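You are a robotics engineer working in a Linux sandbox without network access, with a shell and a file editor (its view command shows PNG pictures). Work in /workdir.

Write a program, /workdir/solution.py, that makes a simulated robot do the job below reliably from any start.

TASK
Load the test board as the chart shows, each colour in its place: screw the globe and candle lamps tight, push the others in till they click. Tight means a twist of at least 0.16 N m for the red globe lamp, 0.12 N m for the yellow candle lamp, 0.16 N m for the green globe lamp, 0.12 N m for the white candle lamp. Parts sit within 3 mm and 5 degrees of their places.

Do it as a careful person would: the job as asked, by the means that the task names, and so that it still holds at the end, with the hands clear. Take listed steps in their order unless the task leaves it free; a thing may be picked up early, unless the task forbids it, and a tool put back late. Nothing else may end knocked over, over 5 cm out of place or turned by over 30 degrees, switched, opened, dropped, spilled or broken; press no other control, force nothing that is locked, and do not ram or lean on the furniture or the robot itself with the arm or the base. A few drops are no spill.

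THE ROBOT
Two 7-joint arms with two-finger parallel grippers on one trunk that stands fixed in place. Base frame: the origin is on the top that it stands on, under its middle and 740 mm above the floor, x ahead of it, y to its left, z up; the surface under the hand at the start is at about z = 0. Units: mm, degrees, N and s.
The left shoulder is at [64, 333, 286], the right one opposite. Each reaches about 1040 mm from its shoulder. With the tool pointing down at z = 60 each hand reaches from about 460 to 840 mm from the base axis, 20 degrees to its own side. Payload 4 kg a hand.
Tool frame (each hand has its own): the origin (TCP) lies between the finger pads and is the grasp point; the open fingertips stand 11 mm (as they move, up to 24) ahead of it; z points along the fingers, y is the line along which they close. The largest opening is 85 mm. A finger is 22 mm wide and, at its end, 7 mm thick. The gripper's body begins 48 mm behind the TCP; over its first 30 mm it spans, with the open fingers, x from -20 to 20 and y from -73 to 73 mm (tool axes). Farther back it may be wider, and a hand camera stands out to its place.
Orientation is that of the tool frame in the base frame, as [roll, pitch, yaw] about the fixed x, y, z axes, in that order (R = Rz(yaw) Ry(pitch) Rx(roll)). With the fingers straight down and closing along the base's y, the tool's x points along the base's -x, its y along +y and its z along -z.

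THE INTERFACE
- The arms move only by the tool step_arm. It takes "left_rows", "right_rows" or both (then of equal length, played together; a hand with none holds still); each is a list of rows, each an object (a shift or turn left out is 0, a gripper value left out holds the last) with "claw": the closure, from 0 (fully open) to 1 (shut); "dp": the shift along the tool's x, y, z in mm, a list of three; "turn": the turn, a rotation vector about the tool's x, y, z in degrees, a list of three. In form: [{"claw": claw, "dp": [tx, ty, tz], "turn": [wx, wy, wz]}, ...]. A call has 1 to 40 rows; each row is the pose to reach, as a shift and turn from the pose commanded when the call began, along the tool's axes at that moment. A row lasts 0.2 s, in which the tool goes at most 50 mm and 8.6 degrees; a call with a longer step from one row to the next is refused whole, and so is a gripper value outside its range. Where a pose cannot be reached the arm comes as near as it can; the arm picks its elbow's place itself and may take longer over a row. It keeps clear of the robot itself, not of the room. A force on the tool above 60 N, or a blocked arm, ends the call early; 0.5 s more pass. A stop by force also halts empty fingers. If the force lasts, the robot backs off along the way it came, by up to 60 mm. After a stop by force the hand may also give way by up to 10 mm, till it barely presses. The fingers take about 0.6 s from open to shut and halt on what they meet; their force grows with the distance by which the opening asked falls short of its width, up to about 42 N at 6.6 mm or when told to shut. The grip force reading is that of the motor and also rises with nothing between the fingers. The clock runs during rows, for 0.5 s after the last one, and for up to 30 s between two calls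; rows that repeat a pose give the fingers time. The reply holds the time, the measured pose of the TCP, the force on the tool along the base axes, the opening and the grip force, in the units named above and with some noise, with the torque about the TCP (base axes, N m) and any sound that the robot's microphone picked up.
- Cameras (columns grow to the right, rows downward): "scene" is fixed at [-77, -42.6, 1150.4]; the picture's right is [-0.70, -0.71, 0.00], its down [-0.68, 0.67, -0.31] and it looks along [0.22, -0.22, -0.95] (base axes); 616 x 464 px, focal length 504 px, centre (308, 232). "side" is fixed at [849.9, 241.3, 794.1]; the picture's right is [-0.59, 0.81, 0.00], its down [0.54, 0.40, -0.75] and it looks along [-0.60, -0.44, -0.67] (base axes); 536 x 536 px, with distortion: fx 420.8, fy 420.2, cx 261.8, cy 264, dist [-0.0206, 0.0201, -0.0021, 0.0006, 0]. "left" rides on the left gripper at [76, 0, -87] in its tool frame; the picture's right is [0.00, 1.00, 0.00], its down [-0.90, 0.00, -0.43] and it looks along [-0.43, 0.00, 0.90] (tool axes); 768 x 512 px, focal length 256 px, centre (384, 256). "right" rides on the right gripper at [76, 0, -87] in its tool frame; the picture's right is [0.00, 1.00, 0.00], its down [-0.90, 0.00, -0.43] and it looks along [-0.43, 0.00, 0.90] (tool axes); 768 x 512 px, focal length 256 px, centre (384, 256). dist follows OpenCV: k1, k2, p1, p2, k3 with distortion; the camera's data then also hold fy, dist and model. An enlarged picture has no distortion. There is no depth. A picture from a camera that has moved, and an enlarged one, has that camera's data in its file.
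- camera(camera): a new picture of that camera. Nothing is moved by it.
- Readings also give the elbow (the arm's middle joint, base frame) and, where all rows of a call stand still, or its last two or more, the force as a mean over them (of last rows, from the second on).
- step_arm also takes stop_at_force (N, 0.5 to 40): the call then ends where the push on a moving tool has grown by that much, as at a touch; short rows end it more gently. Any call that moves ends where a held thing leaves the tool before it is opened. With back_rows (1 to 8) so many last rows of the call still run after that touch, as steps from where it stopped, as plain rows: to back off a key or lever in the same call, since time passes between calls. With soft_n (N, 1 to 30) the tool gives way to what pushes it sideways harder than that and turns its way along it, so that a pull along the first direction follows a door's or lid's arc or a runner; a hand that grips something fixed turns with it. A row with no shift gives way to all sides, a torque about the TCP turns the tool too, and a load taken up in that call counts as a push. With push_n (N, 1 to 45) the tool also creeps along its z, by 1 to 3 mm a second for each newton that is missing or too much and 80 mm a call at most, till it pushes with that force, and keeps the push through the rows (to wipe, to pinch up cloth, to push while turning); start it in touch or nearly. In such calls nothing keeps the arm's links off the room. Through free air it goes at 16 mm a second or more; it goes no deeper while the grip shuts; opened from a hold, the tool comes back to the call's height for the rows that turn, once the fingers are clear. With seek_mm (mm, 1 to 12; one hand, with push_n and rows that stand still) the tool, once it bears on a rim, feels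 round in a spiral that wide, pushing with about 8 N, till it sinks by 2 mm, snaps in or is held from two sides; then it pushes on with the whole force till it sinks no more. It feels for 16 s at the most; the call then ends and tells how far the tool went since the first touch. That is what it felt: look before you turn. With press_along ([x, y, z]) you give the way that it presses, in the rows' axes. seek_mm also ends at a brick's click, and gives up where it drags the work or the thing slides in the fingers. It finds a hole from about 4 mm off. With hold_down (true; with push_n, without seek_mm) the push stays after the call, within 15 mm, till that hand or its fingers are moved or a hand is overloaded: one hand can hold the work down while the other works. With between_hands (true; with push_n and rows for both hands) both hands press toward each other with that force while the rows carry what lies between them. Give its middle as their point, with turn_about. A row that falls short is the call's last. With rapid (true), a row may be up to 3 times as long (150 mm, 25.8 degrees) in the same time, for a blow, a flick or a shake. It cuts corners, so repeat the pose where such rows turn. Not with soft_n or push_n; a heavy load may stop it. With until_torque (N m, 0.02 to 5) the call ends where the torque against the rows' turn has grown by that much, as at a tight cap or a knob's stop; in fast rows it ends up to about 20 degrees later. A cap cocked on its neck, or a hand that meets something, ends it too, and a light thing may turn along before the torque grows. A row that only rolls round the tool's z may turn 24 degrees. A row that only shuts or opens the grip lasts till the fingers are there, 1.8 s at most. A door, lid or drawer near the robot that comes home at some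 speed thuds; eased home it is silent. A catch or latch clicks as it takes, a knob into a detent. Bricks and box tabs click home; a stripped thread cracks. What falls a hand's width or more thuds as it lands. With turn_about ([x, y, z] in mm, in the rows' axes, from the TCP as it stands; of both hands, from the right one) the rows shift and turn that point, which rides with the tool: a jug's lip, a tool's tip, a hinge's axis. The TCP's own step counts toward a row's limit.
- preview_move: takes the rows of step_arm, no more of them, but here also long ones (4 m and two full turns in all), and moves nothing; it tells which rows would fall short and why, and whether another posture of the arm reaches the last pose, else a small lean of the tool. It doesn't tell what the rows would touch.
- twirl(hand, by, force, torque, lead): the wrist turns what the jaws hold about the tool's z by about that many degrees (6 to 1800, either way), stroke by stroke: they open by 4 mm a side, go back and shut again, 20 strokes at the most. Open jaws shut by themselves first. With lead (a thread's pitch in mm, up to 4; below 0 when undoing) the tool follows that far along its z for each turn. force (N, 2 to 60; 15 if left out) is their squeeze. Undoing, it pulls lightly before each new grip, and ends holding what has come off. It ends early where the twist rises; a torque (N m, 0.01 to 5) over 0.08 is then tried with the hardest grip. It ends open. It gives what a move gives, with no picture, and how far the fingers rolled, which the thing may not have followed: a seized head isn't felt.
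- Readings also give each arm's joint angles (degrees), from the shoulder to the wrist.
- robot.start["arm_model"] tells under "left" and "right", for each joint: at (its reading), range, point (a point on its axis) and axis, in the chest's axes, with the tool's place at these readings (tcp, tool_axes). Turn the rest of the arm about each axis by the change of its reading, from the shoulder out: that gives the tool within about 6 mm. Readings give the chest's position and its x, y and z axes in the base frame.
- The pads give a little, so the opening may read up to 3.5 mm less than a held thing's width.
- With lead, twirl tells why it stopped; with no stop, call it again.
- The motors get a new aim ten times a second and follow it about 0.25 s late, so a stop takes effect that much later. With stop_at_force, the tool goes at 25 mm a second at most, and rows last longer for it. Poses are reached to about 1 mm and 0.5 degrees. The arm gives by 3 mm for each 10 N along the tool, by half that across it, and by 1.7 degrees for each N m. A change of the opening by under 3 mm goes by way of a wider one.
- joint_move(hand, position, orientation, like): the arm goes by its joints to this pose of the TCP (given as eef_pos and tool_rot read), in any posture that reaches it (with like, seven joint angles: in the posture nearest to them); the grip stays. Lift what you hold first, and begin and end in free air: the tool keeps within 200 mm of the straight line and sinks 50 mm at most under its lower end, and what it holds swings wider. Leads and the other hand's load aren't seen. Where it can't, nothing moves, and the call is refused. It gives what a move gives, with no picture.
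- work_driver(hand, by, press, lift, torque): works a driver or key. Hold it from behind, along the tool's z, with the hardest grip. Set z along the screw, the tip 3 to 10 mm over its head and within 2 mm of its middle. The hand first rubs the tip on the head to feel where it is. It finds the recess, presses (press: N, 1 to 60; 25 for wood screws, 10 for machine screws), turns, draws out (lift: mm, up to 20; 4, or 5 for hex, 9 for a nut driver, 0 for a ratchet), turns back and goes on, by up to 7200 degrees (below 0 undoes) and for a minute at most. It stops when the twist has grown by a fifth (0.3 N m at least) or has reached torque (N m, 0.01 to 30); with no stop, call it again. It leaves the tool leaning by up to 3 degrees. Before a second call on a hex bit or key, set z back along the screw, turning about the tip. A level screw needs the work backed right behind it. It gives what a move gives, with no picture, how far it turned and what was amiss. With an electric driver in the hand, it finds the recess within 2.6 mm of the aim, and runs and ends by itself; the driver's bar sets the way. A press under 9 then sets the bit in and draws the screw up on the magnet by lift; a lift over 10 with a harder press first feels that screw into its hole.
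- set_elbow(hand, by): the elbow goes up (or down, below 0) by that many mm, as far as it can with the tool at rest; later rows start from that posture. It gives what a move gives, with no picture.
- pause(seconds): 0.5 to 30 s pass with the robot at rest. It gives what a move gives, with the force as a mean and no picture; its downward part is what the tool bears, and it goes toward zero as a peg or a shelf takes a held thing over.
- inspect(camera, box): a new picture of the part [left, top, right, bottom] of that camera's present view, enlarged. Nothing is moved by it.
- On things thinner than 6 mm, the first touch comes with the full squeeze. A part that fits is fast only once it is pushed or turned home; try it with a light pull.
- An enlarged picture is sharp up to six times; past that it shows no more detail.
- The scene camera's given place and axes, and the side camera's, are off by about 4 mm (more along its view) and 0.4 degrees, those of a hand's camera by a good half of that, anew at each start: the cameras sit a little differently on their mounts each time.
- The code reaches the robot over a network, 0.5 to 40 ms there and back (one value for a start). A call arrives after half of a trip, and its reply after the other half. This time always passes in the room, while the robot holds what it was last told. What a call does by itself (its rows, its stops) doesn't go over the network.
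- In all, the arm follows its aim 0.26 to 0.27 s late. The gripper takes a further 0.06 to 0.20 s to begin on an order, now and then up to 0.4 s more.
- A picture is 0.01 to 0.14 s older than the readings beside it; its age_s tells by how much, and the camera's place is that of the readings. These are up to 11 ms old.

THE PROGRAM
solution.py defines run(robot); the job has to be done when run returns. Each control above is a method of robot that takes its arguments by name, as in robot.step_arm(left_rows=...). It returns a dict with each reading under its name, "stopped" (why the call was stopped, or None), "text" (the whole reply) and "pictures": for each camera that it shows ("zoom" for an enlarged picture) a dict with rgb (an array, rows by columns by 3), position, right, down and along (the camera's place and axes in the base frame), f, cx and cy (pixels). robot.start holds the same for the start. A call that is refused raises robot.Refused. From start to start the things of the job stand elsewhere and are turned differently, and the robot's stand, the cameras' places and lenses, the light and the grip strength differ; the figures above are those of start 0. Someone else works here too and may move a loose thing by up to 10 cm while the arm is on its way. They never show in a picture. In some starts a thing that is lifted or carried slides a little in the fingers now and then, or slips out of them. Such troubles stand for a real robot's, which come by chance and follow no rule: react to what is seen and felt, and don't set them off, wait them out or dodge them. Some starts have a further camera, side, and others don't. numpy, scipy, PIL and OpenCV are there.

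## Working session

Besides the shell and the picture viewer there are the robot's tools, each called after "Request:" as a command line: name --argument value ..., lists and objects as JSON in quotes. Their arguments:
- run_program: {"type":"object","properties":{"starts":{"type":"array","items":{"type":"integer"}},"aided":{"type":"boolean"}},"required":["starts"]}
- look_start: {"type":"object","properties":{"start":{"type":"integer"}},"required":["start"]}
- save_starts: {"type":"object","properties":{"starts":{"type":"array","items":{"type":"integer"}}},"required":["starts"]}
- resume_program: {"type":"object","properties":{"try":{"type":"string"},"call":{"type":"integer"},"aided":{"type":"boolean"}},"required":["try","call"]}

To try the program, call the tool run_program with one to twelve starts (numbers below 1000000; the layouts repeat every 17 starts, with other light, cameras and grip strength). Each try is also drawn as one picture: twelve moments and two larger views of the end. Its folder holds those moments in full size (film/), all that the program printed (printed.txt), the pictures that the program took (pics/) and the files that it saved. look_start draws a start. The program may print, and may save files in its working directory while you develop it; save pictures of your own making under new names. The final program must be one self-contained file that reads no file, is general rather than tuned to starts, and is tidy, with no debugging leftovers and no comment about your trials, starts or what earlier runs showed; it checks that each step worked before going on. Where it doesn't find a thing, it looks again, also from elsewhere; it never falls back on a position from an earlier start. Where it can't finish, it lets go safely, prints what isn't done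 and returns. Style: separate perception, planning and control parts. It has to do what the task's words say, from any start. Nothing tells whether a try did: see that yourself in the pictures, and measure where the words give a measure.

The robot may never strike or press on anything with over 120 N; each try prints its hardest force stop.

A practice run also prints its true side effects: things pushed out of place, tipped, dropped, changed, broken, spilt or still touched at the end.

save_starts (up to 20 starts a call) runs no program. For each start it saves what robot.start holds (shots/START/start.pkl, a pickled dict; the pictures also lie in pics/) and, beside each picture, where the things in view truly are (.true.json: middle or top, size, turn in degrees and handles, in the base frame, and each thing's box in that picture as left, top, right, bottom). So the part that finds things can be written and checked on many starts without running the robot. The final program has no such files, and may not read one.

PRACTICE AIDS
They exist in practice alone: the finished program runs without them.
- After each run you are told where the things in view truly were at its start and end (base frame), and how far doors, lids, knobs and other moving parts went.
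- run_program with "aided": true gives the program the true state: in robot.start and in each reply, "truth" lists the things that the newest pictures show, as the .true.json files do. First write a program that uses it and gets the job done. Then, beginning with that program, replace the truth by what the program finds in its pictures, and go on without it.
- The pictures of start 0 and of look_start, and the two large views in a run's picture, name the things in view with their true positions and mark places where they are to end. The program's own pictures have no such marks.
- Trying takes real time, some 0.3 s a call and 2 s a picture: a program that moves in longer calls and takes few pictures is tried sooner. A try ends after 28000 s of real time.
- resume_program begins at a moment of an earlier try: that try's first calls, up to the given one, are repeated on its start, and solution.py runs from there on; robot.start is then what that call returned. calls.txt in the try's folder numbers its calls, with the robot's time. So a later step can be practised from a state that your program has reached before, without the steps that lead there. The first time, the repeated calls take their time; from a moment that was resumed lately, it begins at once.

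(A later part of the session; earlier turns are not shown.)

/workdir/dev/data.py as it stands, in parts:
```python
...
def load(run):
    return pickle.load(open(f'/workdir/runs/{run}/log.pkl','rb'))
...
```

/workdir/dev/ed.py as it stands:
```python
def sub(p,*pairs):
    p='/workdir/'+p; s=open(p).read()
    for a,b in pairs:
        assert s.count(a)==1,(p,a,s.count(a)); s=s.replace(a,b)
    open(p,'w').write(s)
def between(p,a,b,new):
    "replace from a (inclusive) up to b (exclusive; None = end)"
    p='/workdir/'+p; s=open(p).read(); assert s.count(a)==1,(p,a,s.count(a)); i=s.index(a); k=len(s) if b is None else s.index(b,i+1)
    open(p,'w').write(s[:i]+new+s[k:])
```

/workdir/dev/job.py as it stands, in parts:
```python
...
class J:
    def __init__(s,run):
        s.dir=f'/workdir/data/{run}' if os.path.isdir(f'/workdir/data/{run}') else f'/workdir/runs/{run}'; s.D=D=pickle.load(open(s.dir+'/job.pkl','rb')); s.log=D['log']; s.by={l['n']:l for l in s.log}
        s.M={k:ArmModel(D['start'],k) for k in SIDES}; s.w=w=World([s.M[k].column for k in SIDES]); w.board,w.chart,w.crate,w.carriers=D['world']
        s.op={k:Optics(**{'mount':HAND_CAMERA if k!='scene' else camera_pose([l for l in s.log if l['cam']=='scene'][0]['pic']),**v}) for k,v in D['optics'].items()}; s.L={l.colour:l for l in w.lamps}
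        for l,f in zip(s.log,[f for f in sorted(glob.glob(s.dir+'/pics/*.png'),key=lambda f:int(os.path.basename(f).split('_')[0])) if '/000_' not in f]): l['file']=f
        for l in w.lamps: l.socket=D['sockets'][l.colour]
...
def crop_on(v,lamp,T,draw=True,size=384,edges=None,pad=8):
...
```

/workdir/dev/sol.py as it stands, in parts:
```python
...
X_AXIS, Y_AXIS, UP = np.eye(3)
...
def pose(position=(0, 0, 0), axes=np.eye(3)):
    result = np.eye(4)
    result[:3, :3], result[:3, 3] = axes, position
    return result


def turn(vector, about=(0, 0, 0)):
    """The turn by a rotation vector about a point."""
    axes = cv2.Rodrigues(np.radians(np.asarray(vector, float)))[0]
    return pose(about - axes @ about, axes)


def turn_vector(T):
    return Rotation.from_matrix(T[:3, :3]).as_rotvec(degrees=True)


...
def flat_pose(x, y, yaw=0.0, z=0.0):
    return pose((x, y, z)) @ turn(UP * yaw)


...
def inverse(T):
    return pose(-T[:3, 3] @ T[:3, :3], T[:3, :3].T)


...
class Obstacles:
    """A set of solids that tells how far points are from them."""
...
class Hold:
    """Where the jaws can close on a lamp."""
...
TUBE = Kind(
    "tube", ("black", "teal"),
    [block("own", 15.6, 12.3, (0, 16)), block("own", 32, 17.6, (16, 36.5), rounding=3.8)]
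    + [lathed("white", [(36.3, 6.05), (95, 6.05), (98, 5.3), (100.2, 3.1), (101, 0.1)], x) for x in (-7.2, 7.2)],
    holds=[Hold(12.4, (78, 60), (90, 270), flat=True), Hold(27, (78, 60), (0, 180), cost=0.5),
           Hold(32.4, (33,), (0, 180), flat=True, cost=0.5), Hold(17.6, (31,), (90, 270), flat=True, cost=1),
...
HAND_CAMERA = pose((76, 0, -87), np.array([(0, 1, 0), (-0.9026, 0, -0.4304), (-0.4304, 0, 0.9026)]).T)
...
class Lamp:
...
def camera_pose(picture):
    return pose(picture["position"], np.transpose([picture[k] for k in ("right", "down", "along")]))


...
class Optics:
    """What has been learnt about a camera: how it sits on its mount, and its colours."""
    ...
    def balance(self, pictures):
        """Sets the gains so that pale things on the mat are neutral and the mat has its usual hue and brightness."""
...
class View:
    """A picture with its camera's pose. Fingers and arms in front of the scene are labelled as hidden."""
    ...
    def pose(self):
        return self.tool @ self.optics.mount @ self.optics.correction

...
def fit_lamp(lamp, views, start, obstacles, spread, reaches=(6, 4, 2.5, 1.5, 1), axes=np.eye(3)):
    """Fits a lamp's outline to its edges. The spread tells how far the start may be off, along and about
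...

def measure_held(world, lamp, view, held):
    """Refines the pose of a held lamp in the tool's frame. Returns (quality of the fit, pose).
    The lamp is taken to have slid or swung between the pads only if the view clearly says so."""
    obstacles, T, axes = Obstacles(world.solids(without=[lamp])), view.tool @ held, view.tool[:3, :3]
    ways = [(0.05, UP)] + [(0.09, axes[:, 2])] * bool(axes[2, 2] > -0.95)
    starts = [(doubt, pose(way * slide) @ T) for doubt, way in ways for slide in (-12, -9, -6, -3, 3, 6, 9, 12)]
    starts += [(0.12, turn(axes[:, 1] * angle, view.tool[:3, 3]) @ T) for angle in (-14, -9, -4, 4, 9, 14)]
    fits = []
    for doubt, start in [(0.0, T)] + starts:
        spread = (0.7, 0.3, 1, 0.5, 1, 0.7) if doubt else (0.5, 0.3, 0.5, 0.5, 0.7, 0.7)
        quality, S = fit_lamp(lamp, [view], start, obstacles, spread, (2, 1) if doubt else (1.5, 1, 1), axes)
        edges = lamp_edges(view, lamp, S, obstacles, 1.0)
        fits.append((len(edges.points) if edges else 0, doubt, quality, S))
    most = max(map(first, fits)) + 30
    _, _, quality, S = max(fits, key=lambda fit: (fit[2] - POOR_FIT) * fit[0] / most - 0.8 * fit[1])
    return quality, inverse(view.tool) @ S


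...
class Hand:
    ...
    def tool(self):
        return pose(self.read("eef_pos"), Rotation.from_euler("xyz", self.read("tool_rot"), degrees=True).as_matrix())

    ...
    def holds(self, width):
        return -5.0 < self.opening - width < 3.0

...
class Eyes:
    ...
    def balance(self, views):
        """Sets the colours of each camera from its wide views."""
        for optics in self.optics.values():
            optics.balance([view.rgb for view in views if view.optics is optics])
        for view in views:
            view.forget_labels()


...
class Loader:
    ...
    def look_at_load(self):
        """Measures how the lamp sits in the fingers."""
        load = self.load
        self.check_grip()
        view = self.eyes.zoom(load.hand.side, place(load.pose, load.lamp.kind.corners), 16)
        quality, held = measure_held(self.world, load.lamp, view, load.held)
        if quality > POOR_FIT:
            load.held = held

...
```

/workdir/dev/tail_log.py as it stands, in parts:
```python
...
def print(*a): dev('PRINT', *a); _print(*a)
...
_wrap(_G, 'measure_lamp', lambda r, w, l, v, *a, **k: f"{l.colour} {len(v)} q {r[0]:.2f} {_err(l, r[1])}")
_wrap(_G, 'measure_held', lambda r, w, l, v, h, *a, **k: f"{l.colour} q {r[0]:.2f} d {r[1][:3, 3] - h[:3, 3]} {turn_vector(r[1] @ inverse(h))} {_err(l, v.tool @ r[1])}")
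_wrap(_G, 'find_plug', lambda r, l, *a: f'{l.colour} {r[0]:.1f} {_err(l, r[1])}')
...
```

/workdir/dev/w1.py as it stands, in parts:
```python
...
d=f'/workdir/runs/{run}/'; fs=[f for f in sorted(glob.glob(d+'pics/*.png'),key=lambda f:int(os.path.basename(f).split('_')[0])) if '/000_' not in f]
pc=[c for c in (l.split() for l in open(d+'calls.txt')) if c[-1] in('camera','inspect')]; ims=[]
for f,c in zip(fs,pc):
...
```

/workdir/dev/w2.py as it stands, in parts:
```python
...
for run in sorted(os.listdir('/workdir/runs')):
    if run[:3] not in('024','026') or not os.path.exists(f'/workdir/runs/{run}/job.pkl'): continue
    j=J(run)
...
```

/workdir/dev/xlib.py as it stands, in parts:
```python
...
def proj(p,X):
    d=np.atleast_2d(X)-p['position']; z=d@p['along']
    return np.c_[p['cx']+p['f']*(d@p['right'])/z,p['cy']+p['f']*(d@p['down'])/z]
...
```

```bash
cd /workdir; python - <<'E'
import sys; sys.path.insert(0,'dev')
from ed import sub
sub('src/28_measure.py',
('''def measure_held(world, lamp, view, held):
    """Refines the pose of a held lamp in the tool's frame. Returns (quality of the fit, pose).
    The lamp is taken to have slid or swung between the pads only if the view clearly says so."""''',
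'''def measure_held(world, lamp, hold, view, held):
    """Refines the pose of a held lamp in the tool's frame. Returns (quality of the fit, pose).
    The lamp is taken to have slid, swung or turned between the pads only if the view clearly says so."""'''),
('''    fits = []
    for doubt, start in [(0.0, T)] + starts:''','''    if hold.directions and not hold.flat:
        starts += [(0.04, T @ turn(UP * sign * angle)) for angle in range(4, 25, 3) for sign in (1, -1)]
    fits = []
    for doubt, start in [(0.0, T)] + starts:'''))
sub('src/74_loader.py',('measure_held(self.world, load.lamp, view, load.held)','measure_held(self.world, load.lamp, load.hold, view, load.held)'))
sub('dev/tail_log.py',("lambda r, w, l, v, h, *a, **k: f\"{l.colour} q {r[0]:.2f} d","lambda r, w, l, hold, v, h, *a, **k: f\"{l.colour} q {r[0]:.2f} d"))
E
cat src/*.py > dev/sol.py; cat > dev/w5.py <<'E'
from job import *
class W:
    def __init__(s,ob): s.ob=ob
    def solids(s,without=()): return s.ob.solids
hold=TUBE.holds[1]
if sys.argv[1]=='a':
  R=collections.defaultdict(list)
  for run,n,tag,c,v,held,ob in pickle.load(open('/workdir/data/held026.pkl','rb')):
    if c not in TUBE.colours or tag=='set_down': continue
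    L=Lamp(TUBE,c); h0=measure_held(W(ob),L,TUBE.holds[0],v,held)[1]
    for p in (0,)+((-6,13) if n%2 else (6,-13)):
        q,h=measure_held(W(ob),L,hold,v,held@turn(UP*p)); R[abs(p)].append(turn_vector(inverse(h0)@h)[2])
  for p,e in R.items(): print(p,np.array(e))
else:
  d='/workdir/runs/030_start247/pics/'; op=Optics(HAND_CAMERA); op.balance([cv2.imread(f)[:,:,::-1] for f in glob.glob(d+'0[0-3]*_right.png')]); L=Lamp(TUBE,'teal'); ims=[]; held=None
  for n in (424,428,433,439,447,485,490):
    p=json.load(open(d+f'{n}_zoom.json')); tool=pose(p['position'],Rotation.from_matrix(camera_pose(p)[:3,:3]).as_matrix())@inverse(HAND_CAMERA)
    v=View(dict(p,rgb=cv2.imread(d+f'{n}_zoom.png')[:,:,::-1].copy()),op,[],tool,27)
    if held is None: held=inverse(tool)@fit_lamp(L,[v],flat_pose(131.5,-510.5,-143,20),Obstacles([]),(3,3,3,1,1,1))[1]
    q,h=measure_held(W(Obstacles([])),L,hold,v,held); q0,_=measure_held(W(Obstacles([])),L,TUBE.holds[0],v,held)
    print(n,'q %.2f (%.2f)'%(q,q0),h[:3,3]-held[:3,3],turn_vector(inverse(held)@h)); ims.append(crop_on(v,L,tool@h,size=320,pad=3))
  cv2.imwrite('/workdir/v/a.png',np.hstack(ims[1:5])[:,:,::-1])
E
cd dev; export OMP_NUM_THREADS=1; time (python w5.py a > ../v/o1.txt & python w5.py b; wait); cat ../v/o1.txt
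```

```text
424 q 0.75 (0.75) [ 0. -0.  0.] [ 0.  0. -0.]
428 q 0.64 (0.50) [-0.2  0.3  0.1] [-0.2 -0.2  9.8]
433 q 0.65 (0.50) [-1.8  0.6  0.2] [-1.4 -0.4  7.2]
439 q 0.63 (0.53) [ 1.9  0.3 -0.8] [ 1.7 -0.4  9.9]
447 q 0.66 (0.54) [ 2.   0.4 -0.8] [ 1.8 -0.4  9.9]
485 q 0.61 (0.61) [0.1 0.3 0.2] [ 0.  -0.2 -0.1]
490 q 0.61 (0.61) [0.3 0.4 0.1] [ 0.2 -0.3 -0. ]
0 [0.  0.  0.  6.4 6.3 6.2 0.  0.  0.  0.  0.  0.  0.  0.  0.  0.  0.  0.  0.  0.  0.  0.  0.  0. ]
6 [ 0.8 -0.8  0.8  5.6  5.5  5.4  5.7 -5.8  0.9 -1.  -5.6 -0.7 -1.6 -0.9  0.9  0.8 -0.8  5.9  0.8  1.5 -0.8 -4.8 -1.7 -0.8]
13 [-0.  -0.  -0.   7.9  7.9  5.4  2.9  0.  -0.  -2.9 -2.7 -0.   0.   0.   2.7  0.   0.  -0.   0.  -0.   0.1 -0.   0.   0. ]
real	0m51.348s
user	0m56.914s
sys	0m0.330s
```

View /workdir/v/a.png

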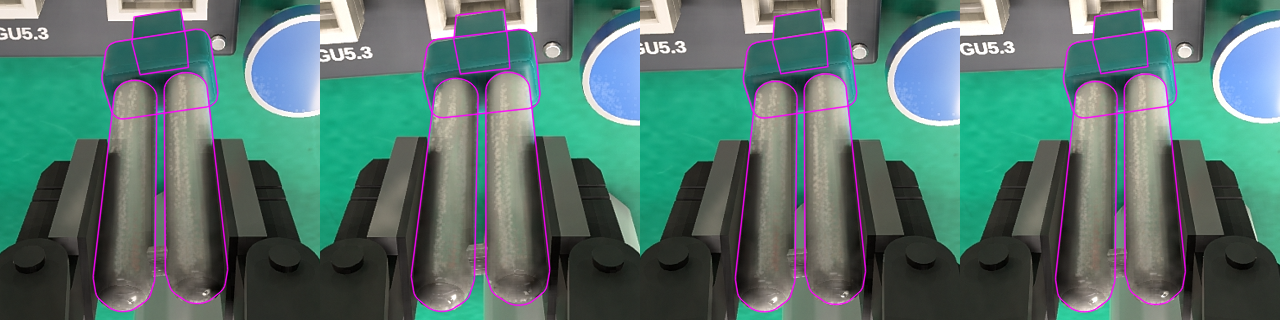

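```bash
cd /workdir; cat > dev/w6.py <<'E'
from job import *
class W:
    def __init__(s,ob): s.ob=ob
    def solids(s,without=()): return s.ob.solids
S=[s for s in pickle.load(open('/workdir/data/held026.pkl','rb')) if s[3] in TUBE.colours and s[2]!='set_down']; ims=[]
for run,n,tag,c,v,held,ob in S[3:6]:
    L=Lamp(TUBE,c); q,h=measure_held(W(ob),L,TUBE.holds[1],v,held); q0,h0=measure_held(W(ob),L,TUBE.holds[0],v,held); print(run,n,tag,c,q,q0)
    ims.append(np.vstack([crop_on(v,L,v.tool@x,size=400,pad=3)[:200] for x in (h0,h)]))
cv2.imwrite('/workdir/v/a.png',np.hstack(ims)[:,:,::-1])
print([(s[0][-3:],s[1],s[2]) for s in S])
E
cd dev; python w6.py; cat g1.py
```

```text
024_start116 548 plug_in black 0.6755895495369353 0.5411753135087805
024_start116 556 plug_in black 0.6888762791282155 0.5652674677781638
024_start116 564 plug_in black 0.6780399082104277 0.567938775884642
[('114', 1109, 'pick'), ('114', 1112, 'plug_in'), ('116', 545, 'pick'), ('116', 548, 'plug_in'), ('116', 556, 'plug_in'), ('116', 564, 'plug_in'), ('116', 1078, 'pick'), ('116', 1081, 'plug_in'), ('118', 1719, 'pick'), ('206', 494, 'pick'), ('206', 497, 'plug_in'), ('208', 336, 'pick'), ('208', 339, 'plug_in'), ('209', 368, 'pick'), ('209', 371, 'plug_in'), ('210', 381, 'pick'), ('210', 384, 'plug_in'), ('210', 442, 'pick'), ('213', 383, 'pick'), ('213', 386, 'plug_in'), ('216', 536, 'pick'), ('216', 539, 'plug_in'), ('218', 437, 'pick'), ('218', 440, 'plug_in')]
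from data import *
from sol import *
import sol
np.set_printoptions(precision=0,suppress=True,linewidth=200)
def layout(n):
    st=pickle.load(open(f'/workdir/shots/{n}/start.pkl','rb')); T={}
    for j in glob.glob(f'/workdir/shots/{n}/**/*.true.json',recursive=True):
        d=json.load(open(j)); d=d if isinstance(d,list) else d.get('things',d)
        for t in d: T[t['name'].split()[0] if t['name'].endswith('lamp') else t['name']+(str(t['centre'][1]) if 'carrier' in t['name'] else '')]=t
    if glob.glob(f'/workdir/runs/009_start{n}/log.pkl'): T.update(truth(load(f'009_start{n}')))
    M={s:ArmModel(st,s) for s in SIDES}; w=World([M[s].column for s in SIDES])
    fp=lambda t:flat_pose(*t['centre'][:2],t['yaw']+90)
    for k,t in T.items():
        if 'crate' in k: w.crate=fp(t)
        if 'chart' in k: w.chart=fp(t)
        if 'carrier' in k: w.carriers.append(fp(t))
    w.board=flat_pose(286.9,w.crate[1,3]+460 if w.crate is not None else round(np.mean([c[1,3] for c in w.carriers])/50)*50)
    sock=dict(zip('black pink blue purple orange teal red yellow green white'.split(),range(10)))
    for l in w.lamps:
        l.socket=sock[l.colour]; t=T.get(l.colour)
        if t and not t.get('tilt'): l.pose=flat_pose(*t['centre'][:2],t['yaw'],t['foot_top_z'][0])
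    for l in w.lamps:
        if l.pose is None and l.colour in T:
            fn=f'/workdir/runs/009_start{n}/lying.pkl'
            if not glob.glob(fn):
                import p6; D,_,V,w2=p6.setup(f'009_start{n}')
                for a,b in zip(w2.lamps,w.lamps): a.pose=b.pose
                P=LampSearch(w2,w2.lamps[w.lamps.index(l)],V).find(np.array(T[l.colour]['centre']),50)[1]; pickle.dump(P,open(fn,'wb'))
            l.pose=pickle.load(open(fn,'rb'))
    return st,M,w
def home(st,M,w,s): return plan_parking(w,M[s])
def routers(M,w,l,H): return {s:Router(w,M[s],M[o].solids(H[o].joints),[l],l.socket) for s,o in (SIDES,SIDES[::-1])}
def try_plan(st,M,w,l,H):
    s=likely_side(M,[l.pose[:3,3],w.seat(l)[:3,3]],None); return plan_transfer(w,l,routers(M,w,l,H),H,(s,SIDES[s=='left']))
if __name__=='__main__':
  for n in sys.argv[1:]:
    st,M,w=layout(n); H={s:home(st,M,w,s) for s in SIDES}; o=f'{n} by{w.board[1,3]:.0f}'; t=time.time()
    class C: world=w; models=M; active=None
    for l in w.lamps:
        if l.pose is None: o+=f' {l.colour[:3]}?'; l.done=True
    while l:=next_lamp(C):
        o+=f' {l.colour[:3]}'+('*' if l.pose[2,2]<.97 else '')
        tr=try_plan(st,M,w,l,H)
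        o+=':'+(f'{tr.side[0]}{tr.grip.lean:.0f}c{tr.cost:.1f}' if tr else f'FAIL{l.pose[:3,3]}')
        if not tr: l.tries+=4; l.blocked=True; continue
        C.active=tr.side
        for k in w.lamps: k.blocked=False
        if tr.into_socket: l.pose=w.seat(l); l.done=True
        else: l.tries+=1; l.pose=tr.target; o+=f'->{l.pose[:2,3]}T{angle_between(l.pose[:3,2],UP):.0f}'
    print(o,'%.0fs'%(time.time()-t),flush=True)
```

View /workdir/v/a.png

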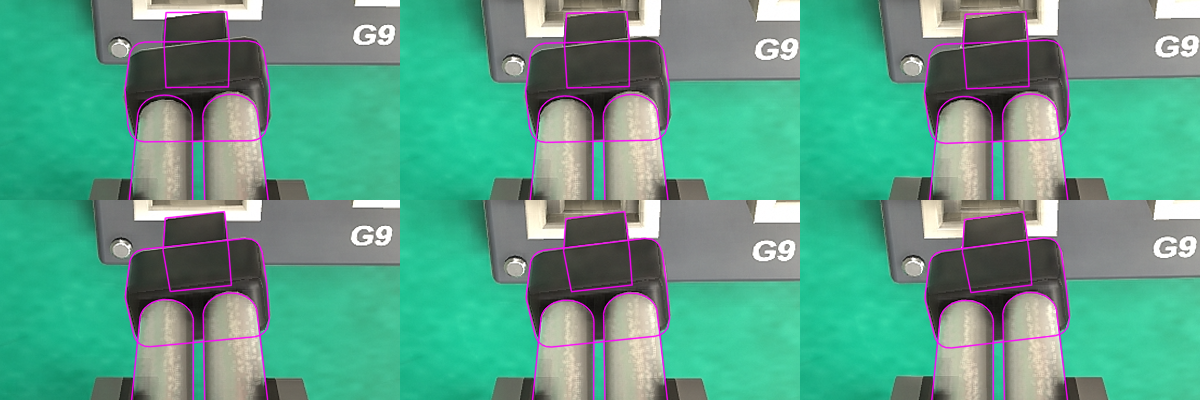

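```bash
cd /workdir; python - <<'E'
import sys; sys.path.insert(0,'dev')
from ed import sub
sub('src/28_measure.py',('starts += [(0.04, T @ turn(UP * sign','starts += [(0.03, T @ turn(UP * sign'))
sub('src/10_shapes.py',('Hold(27, (78, 60), (0, 180), cost=0.5)','Hold(27, (78, 60), (0, 180), cost=0.9)'))
E
cat src/*.py > dev/sol.py; cat > dev/w7.py <<'E'
"pictures of a clean run that look at a point: run x y z first_call [last_call]"
from job import *
run=sys.argv[1]; P=np.array(sys.argv[2:5],float); skip=int(sys.argv[5]); last=int(sys.argv[6]) if len(sys.argv)>6 else 9999
d=f'/workdir/runs/{run}/'; fs=[f for f in sorted(glob.glob(d+'pics/*.png'),key=lambda f:int(os.path.basename(f).split('_')[0])) if '/000_' not in f]
pc=[c for c in (l.split() for l in open(d+'calls.txt')) if c[-1] in('camera','inspect')]; ims=[]; names=[]
for f,c in zip(fs,pc):
    if 'zoom' not in f or not skip<=int(c[0])<=last: continue
    p=json.load(open(f[:-3]+'json')); px,z=proj(p,P)
    if z[0]>0 and abs(px[0,0]-384)<300 and abs(px[0,1]-256)<230:
        a=cv2.imread(f); cv2.circle(a,tuple(map(int,px[0])),5,(255,0,255),2); a=cv2.resize(a,(312,208),interpolation=cv2.INTER_AREA); cv2.putText(a,c[0],(3,20),0,0.6,(0,255,255),2); ims.append(a); names.append(c[0])
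print(names); ims=ims[:20]
while len(ims)%4: ims.append(ims[0]*0)
cv2.imwrite('/workdir/v/a.png',np.vstack([np.hstack(ims[i:i+4]) for i in range(0,len(ims),4)]))
E
cd dev; python w7.py 030_start241 117 431 30 60
```

```text
['173', '177', '405', '408', '411', '419', '423', '426', '429', '432', '459', '462', '465', '562', '658']
```

View /workdir/v/a.png

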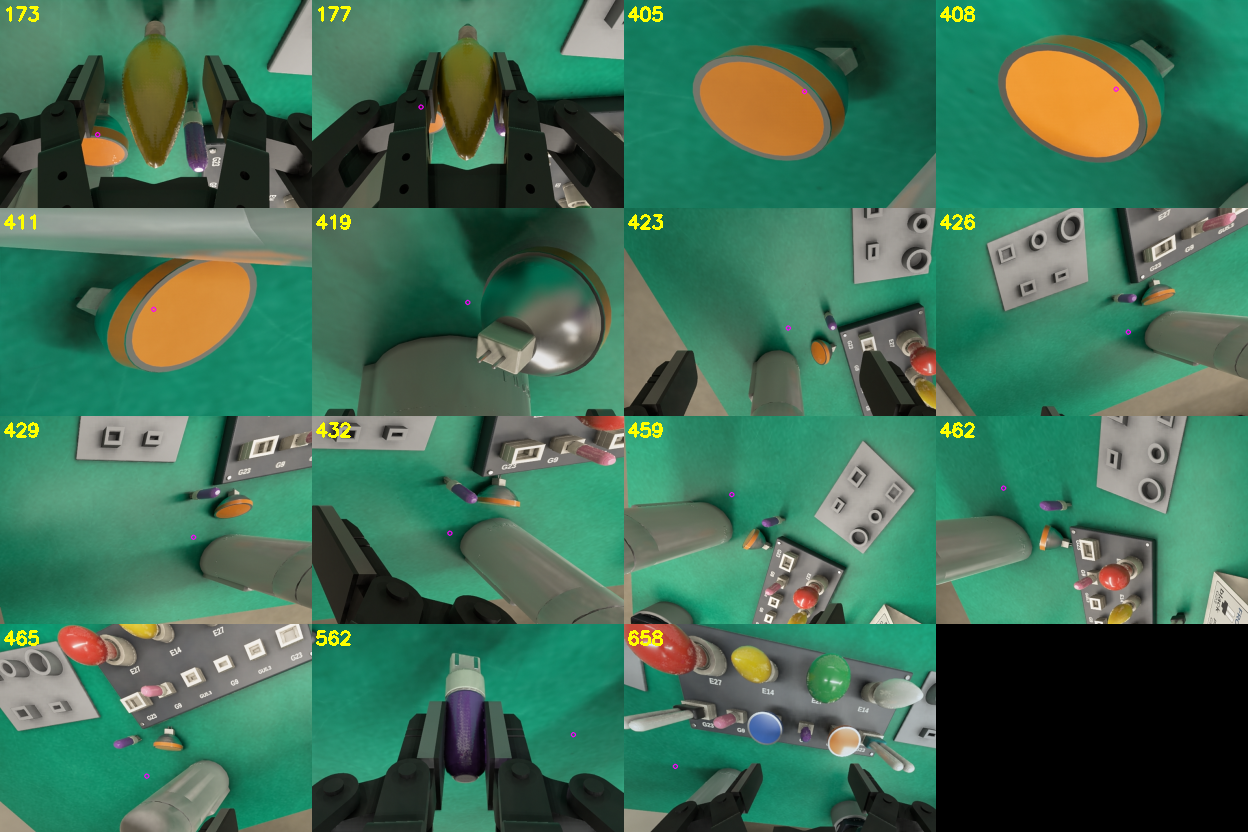

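```bash
cd /workdir; md5sum solution.py; ls dev src bak; cat dev/build.sh; wc -l src/*.py
```

```text
028ad04e2a55873d2a4e5ba32d098bb2  solution.py
bak:
solution_1520.py
src_0105
src_0150
src_0300
src_0400
src_0500
src_0815
src_1215
src_1320
src_1450
src_1520
src_1720

dev:
board0.npy
brief.sh
build.sh
c1.py
c2.py
cl.sh
ctx.sh
data.py
e1.py
ed.py
f1.py
f2.py
g1.py
g2.py
g3.py
g4.py
g5.py
g6.py
g7.py
h1.py
h2.py
h3.py
h4.py
h5.py
h6.py
h7.py
job.py
k1.py
k2.py
k3.py
k4.py
m1.py
p1.py
p2.py
p3.py
p4.py
p5.py
p6.py
pp.sh
probe_a.py
probe_b.py
q1.py
q10.py
q11.py
q12.py
q13.py
q14.py
q2.py
q3.py
q4.py
q5.py
q6.py
q7.py
q8.py
q9.py
s1.py
sol.py
sol_old.py
t1.py
t2.py
t3.py
t4.py
tail_drop.py
tail_flip.py
tail_log.py
tail_probe.py
tail_quiet.py
tail_survey.py
tail_topple.py
tail_yaw.py
tr.py
two.sh
undefined.py
v1.py
v2.py
v3.py
vw.py
w1.py
w2.py
w3.py
w4.py
w5.py
w6.py
w7.py
xlib.py
y1.py
y2.py
y3.py
z1.py
z10.py
z11.py
z12.py
z2.py
z3.py
z4.py
z5.py
z6.py
z7.py
z8.py
z9.py

src:
00_base.py
10_shapes.py
15_world.py
20_view.py
22_search.py
24_fit.py
26_lamps.py
28_measure.py
40_head.py
41_arm.py
42_route.py
44_looks.py
46_grasps.py
48_sockets.py
60_control.py
70_scout.py
74_loader.py
78_run.py
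#!/bin/bash
# usage: dev/build.sh [dev tail files]
cd /workdir; cat src/*.py "$@" > solution.py; cat src/*.py > dev/sol.py; python -c "import ast;ast.parse(open('/workdir/solution.py').read())"; wc -l solution.py
   183 src/00_base.py
   228 src/10_shapes.py
   100 src/15_world.py
   124 src/20_view.py
   186 src/22_search.py
   214 src/24_fit.py
   106 src/26_lamps.py
   100 src/28_measure.py
    17 src/40_head.py
   102 src/41_arm.py
   112 src/42_route.py
    93 src/44_looks.py
   167 src/46_grasps.py
   134 src/48_sockets.py
   192 src/60_control.py
   223 src/70_scout.py
   269 src/74_loader.py
    48 src/78_run.py
  2598 total
```

```bash
cd /workdir; ls runs | tail -20; sed -n 400,425p runs/030_start241/calls.txt | cut -c1-260; cat runs/030_start241/printed.txt | head -40
```

```text
027_start227
027_start228
027_start229
027_start230
027_start231
027_start234
028_start224
029_start224
030_start232
030_start233
030_start235
030_start236
030_start237
030_start238
030_start239
030_start241
030_start242
030_start243
030_start247
030_start251
400 619.8 s preview_move
401 622.1 s step_arm
402 622.2 s preview_move
403 629.5 s step_arm
404 629.5 s camera
405 629.6 s inspect
406 629.7 s preview_move
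407 631.6 s step_arm
408 631.6 s inspect
409 632.2 s preview_move
410 637.3 s step_arm
411 637.3 s inspect
412 640.2 s set_elbow
413 640.4 s preview_move
414 645.2 s step_arm
415 647.9 s step_arm
416 648.1 s preview_move
417 648.1 s preview_move
418 652.0 s step_arm
419 652.0 s inspect
420 653.5 s step_arm
421 653.5 s preview_move
422 655.3 s step_arm
423 655.3 s inspect
424 655.3 s preview_move
425 658.5 s step_arm
Setback: the orange spot lamp could not be measured.
Setback: the orange spot lamp could not be measured.
All lamps are in their sockets.
```

```bash
cd /workdir; ls runs/030_start241 runs/030_start241/pics | head -30; ls runs/030_start241/pics | wc -l; cat dev/w7.py; cat dev/w1.py; cat dev/z3.py
```

```text
runs/030_start241:
calls.txt
film
film.png
pics
printed.txt
solution.py

runs/030_start241/pics:
000_left.json
000_left.png
000_right.json
000_right.png
000_scene.json
000_scene.png
000_side.json
000_side.png
003_left.json
003_left.png
004_right.json
004_right.png
005_scene.json
005_scene.png
012_left.json
012_left.png
016_left.json
016_left.png
021_left.json
021_left.png
025_left.json
262
"pictures of a clean run that look at a point: run x y z first_call [last_call]"
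from job import *
run=sys.argv[1]; P=np.array(sys.argv[2:5],float); skip=int(sys.argv[5]); last=int(sys.argv[6]) if len(sys.argv)>6 else 9999
d=f'/workdir/runs/{run}/'; fs=[f for f in sorted(glob.glob(d+'pics/*.png'),key=lambda f:int(os.path.basename(f).split('_')[0])) if '/000_' not in f]
pc=[c for c in (l.split() for l in open(d+'calls.txt')) if c[-1] in('camera','inspect')]; ims=[]; names=[]
for f,c in zip(fs,pc):
    if 'zoom' not in f or not skip<=int(c[0])<=last: continue
    p=json.load(open(f[:-3]+'json')); px,z=proj(p,P)
    if z[0]>0 and abs(px[0,0]-384)<300 and abs(px[0,1]-256)<230:
        a=cv2.imread(f); cv2.circle(a,tuple(map(int,px[0])),5,(255,0,255),2); a=cv2.resize(a,(312,208),interpolation=cv2.INTER_AREA); cv2.putText(a,c[0],(3,20),0,0.6,(0,255,255),2); ims.append(a); names.append(c[0])
print(names); ims=ims[:20]
while len(ims)%4: ims.append(ims[0]*0)
cv2.imwrite('/workdir/v/a.png',np.vstack([np.hstack(ims[i:i+4]) for i in range(0,len(ims),4)]))
"zoom pictures of a clean run taken with the tool near a point: run x y [radius]"
from job import *
run=sys.argv[1]; P=np.array([float(sys.argv[2]),float(sys.argv[3])]); rad=float(sys.argv[4]) if len(sys.argv)>4 else 30; skip=int(sys.argv[5]) if len(sys.argv)>5 else 0
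d=f'/workdir/runs/{run}/'; fs=[f for f in sorted(glob.glob(d+'pics/*.png'),key=lambda f:int(os.path.basename(f).split('_')[0])) if '/000_' not in f]
pc=[c for c in (l.split() for l in open(d+'calls.txt')) if c[-1] in('camera','inspect')]; ims=[]
for f,c in zip(fs,pc):
    if 'scene' in f or int(c[0])<skip: continue
    p=json.load(open(f[:-3]+'json')); tool=pose(p['position'],Rotation.from_matrix(camera_pose(p)[:3,:3]).as_matrix())@inverse(HAND_CAMERA)
    if norm(tool[:2,3]-P)<rad:
        print(os.path.basename(f),'call',c[0],c[1],'tcp',tool[:3,3],'lean %.0f'%angle_between(tool[:3,2],-UP),'jaws %.0f'%heading(tool[:3,1]))
        a=cv2.resize(cv2.imread(f),(420,280),interpolation=cv2.INTER_AREA); cv2.putText(a,c[0],(3,20),0,0.6,(0,255,255),2); ims.append(a)
ims=ims[:12]
while len(ims)%3: ims.append(ims[0]*0)
cv2.imwrite('/workdir/v/a.png',np.vstack([np.hstack(ims[i:i+3]) for i in range(0,len(ims),3)]))
import sys,glob,os
run,pic=sys.argv[1],int(sys.argv[2])
d=f'/workdir/runs/{run}/'
fs=[f for f in sorted(glob.glob(d+'pics/*.png'),key=lambda f:int(os.path.basename(f).split('_')[0])) if '/000_' not in f]
calls=[l.split() for l in open(d+'calls.txt')]
pc=[c for c in calls if c[-1] in('camera','inspect')]
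k=[int(os.path.basename(f).split('_')[0]) for f in fs].index(pic); n=int(pc[k][0])
print(len(fs),len(pc)); print(' | '.join(' '.join(c) for c in calls[n-8:n+14])); print('call',n)
```

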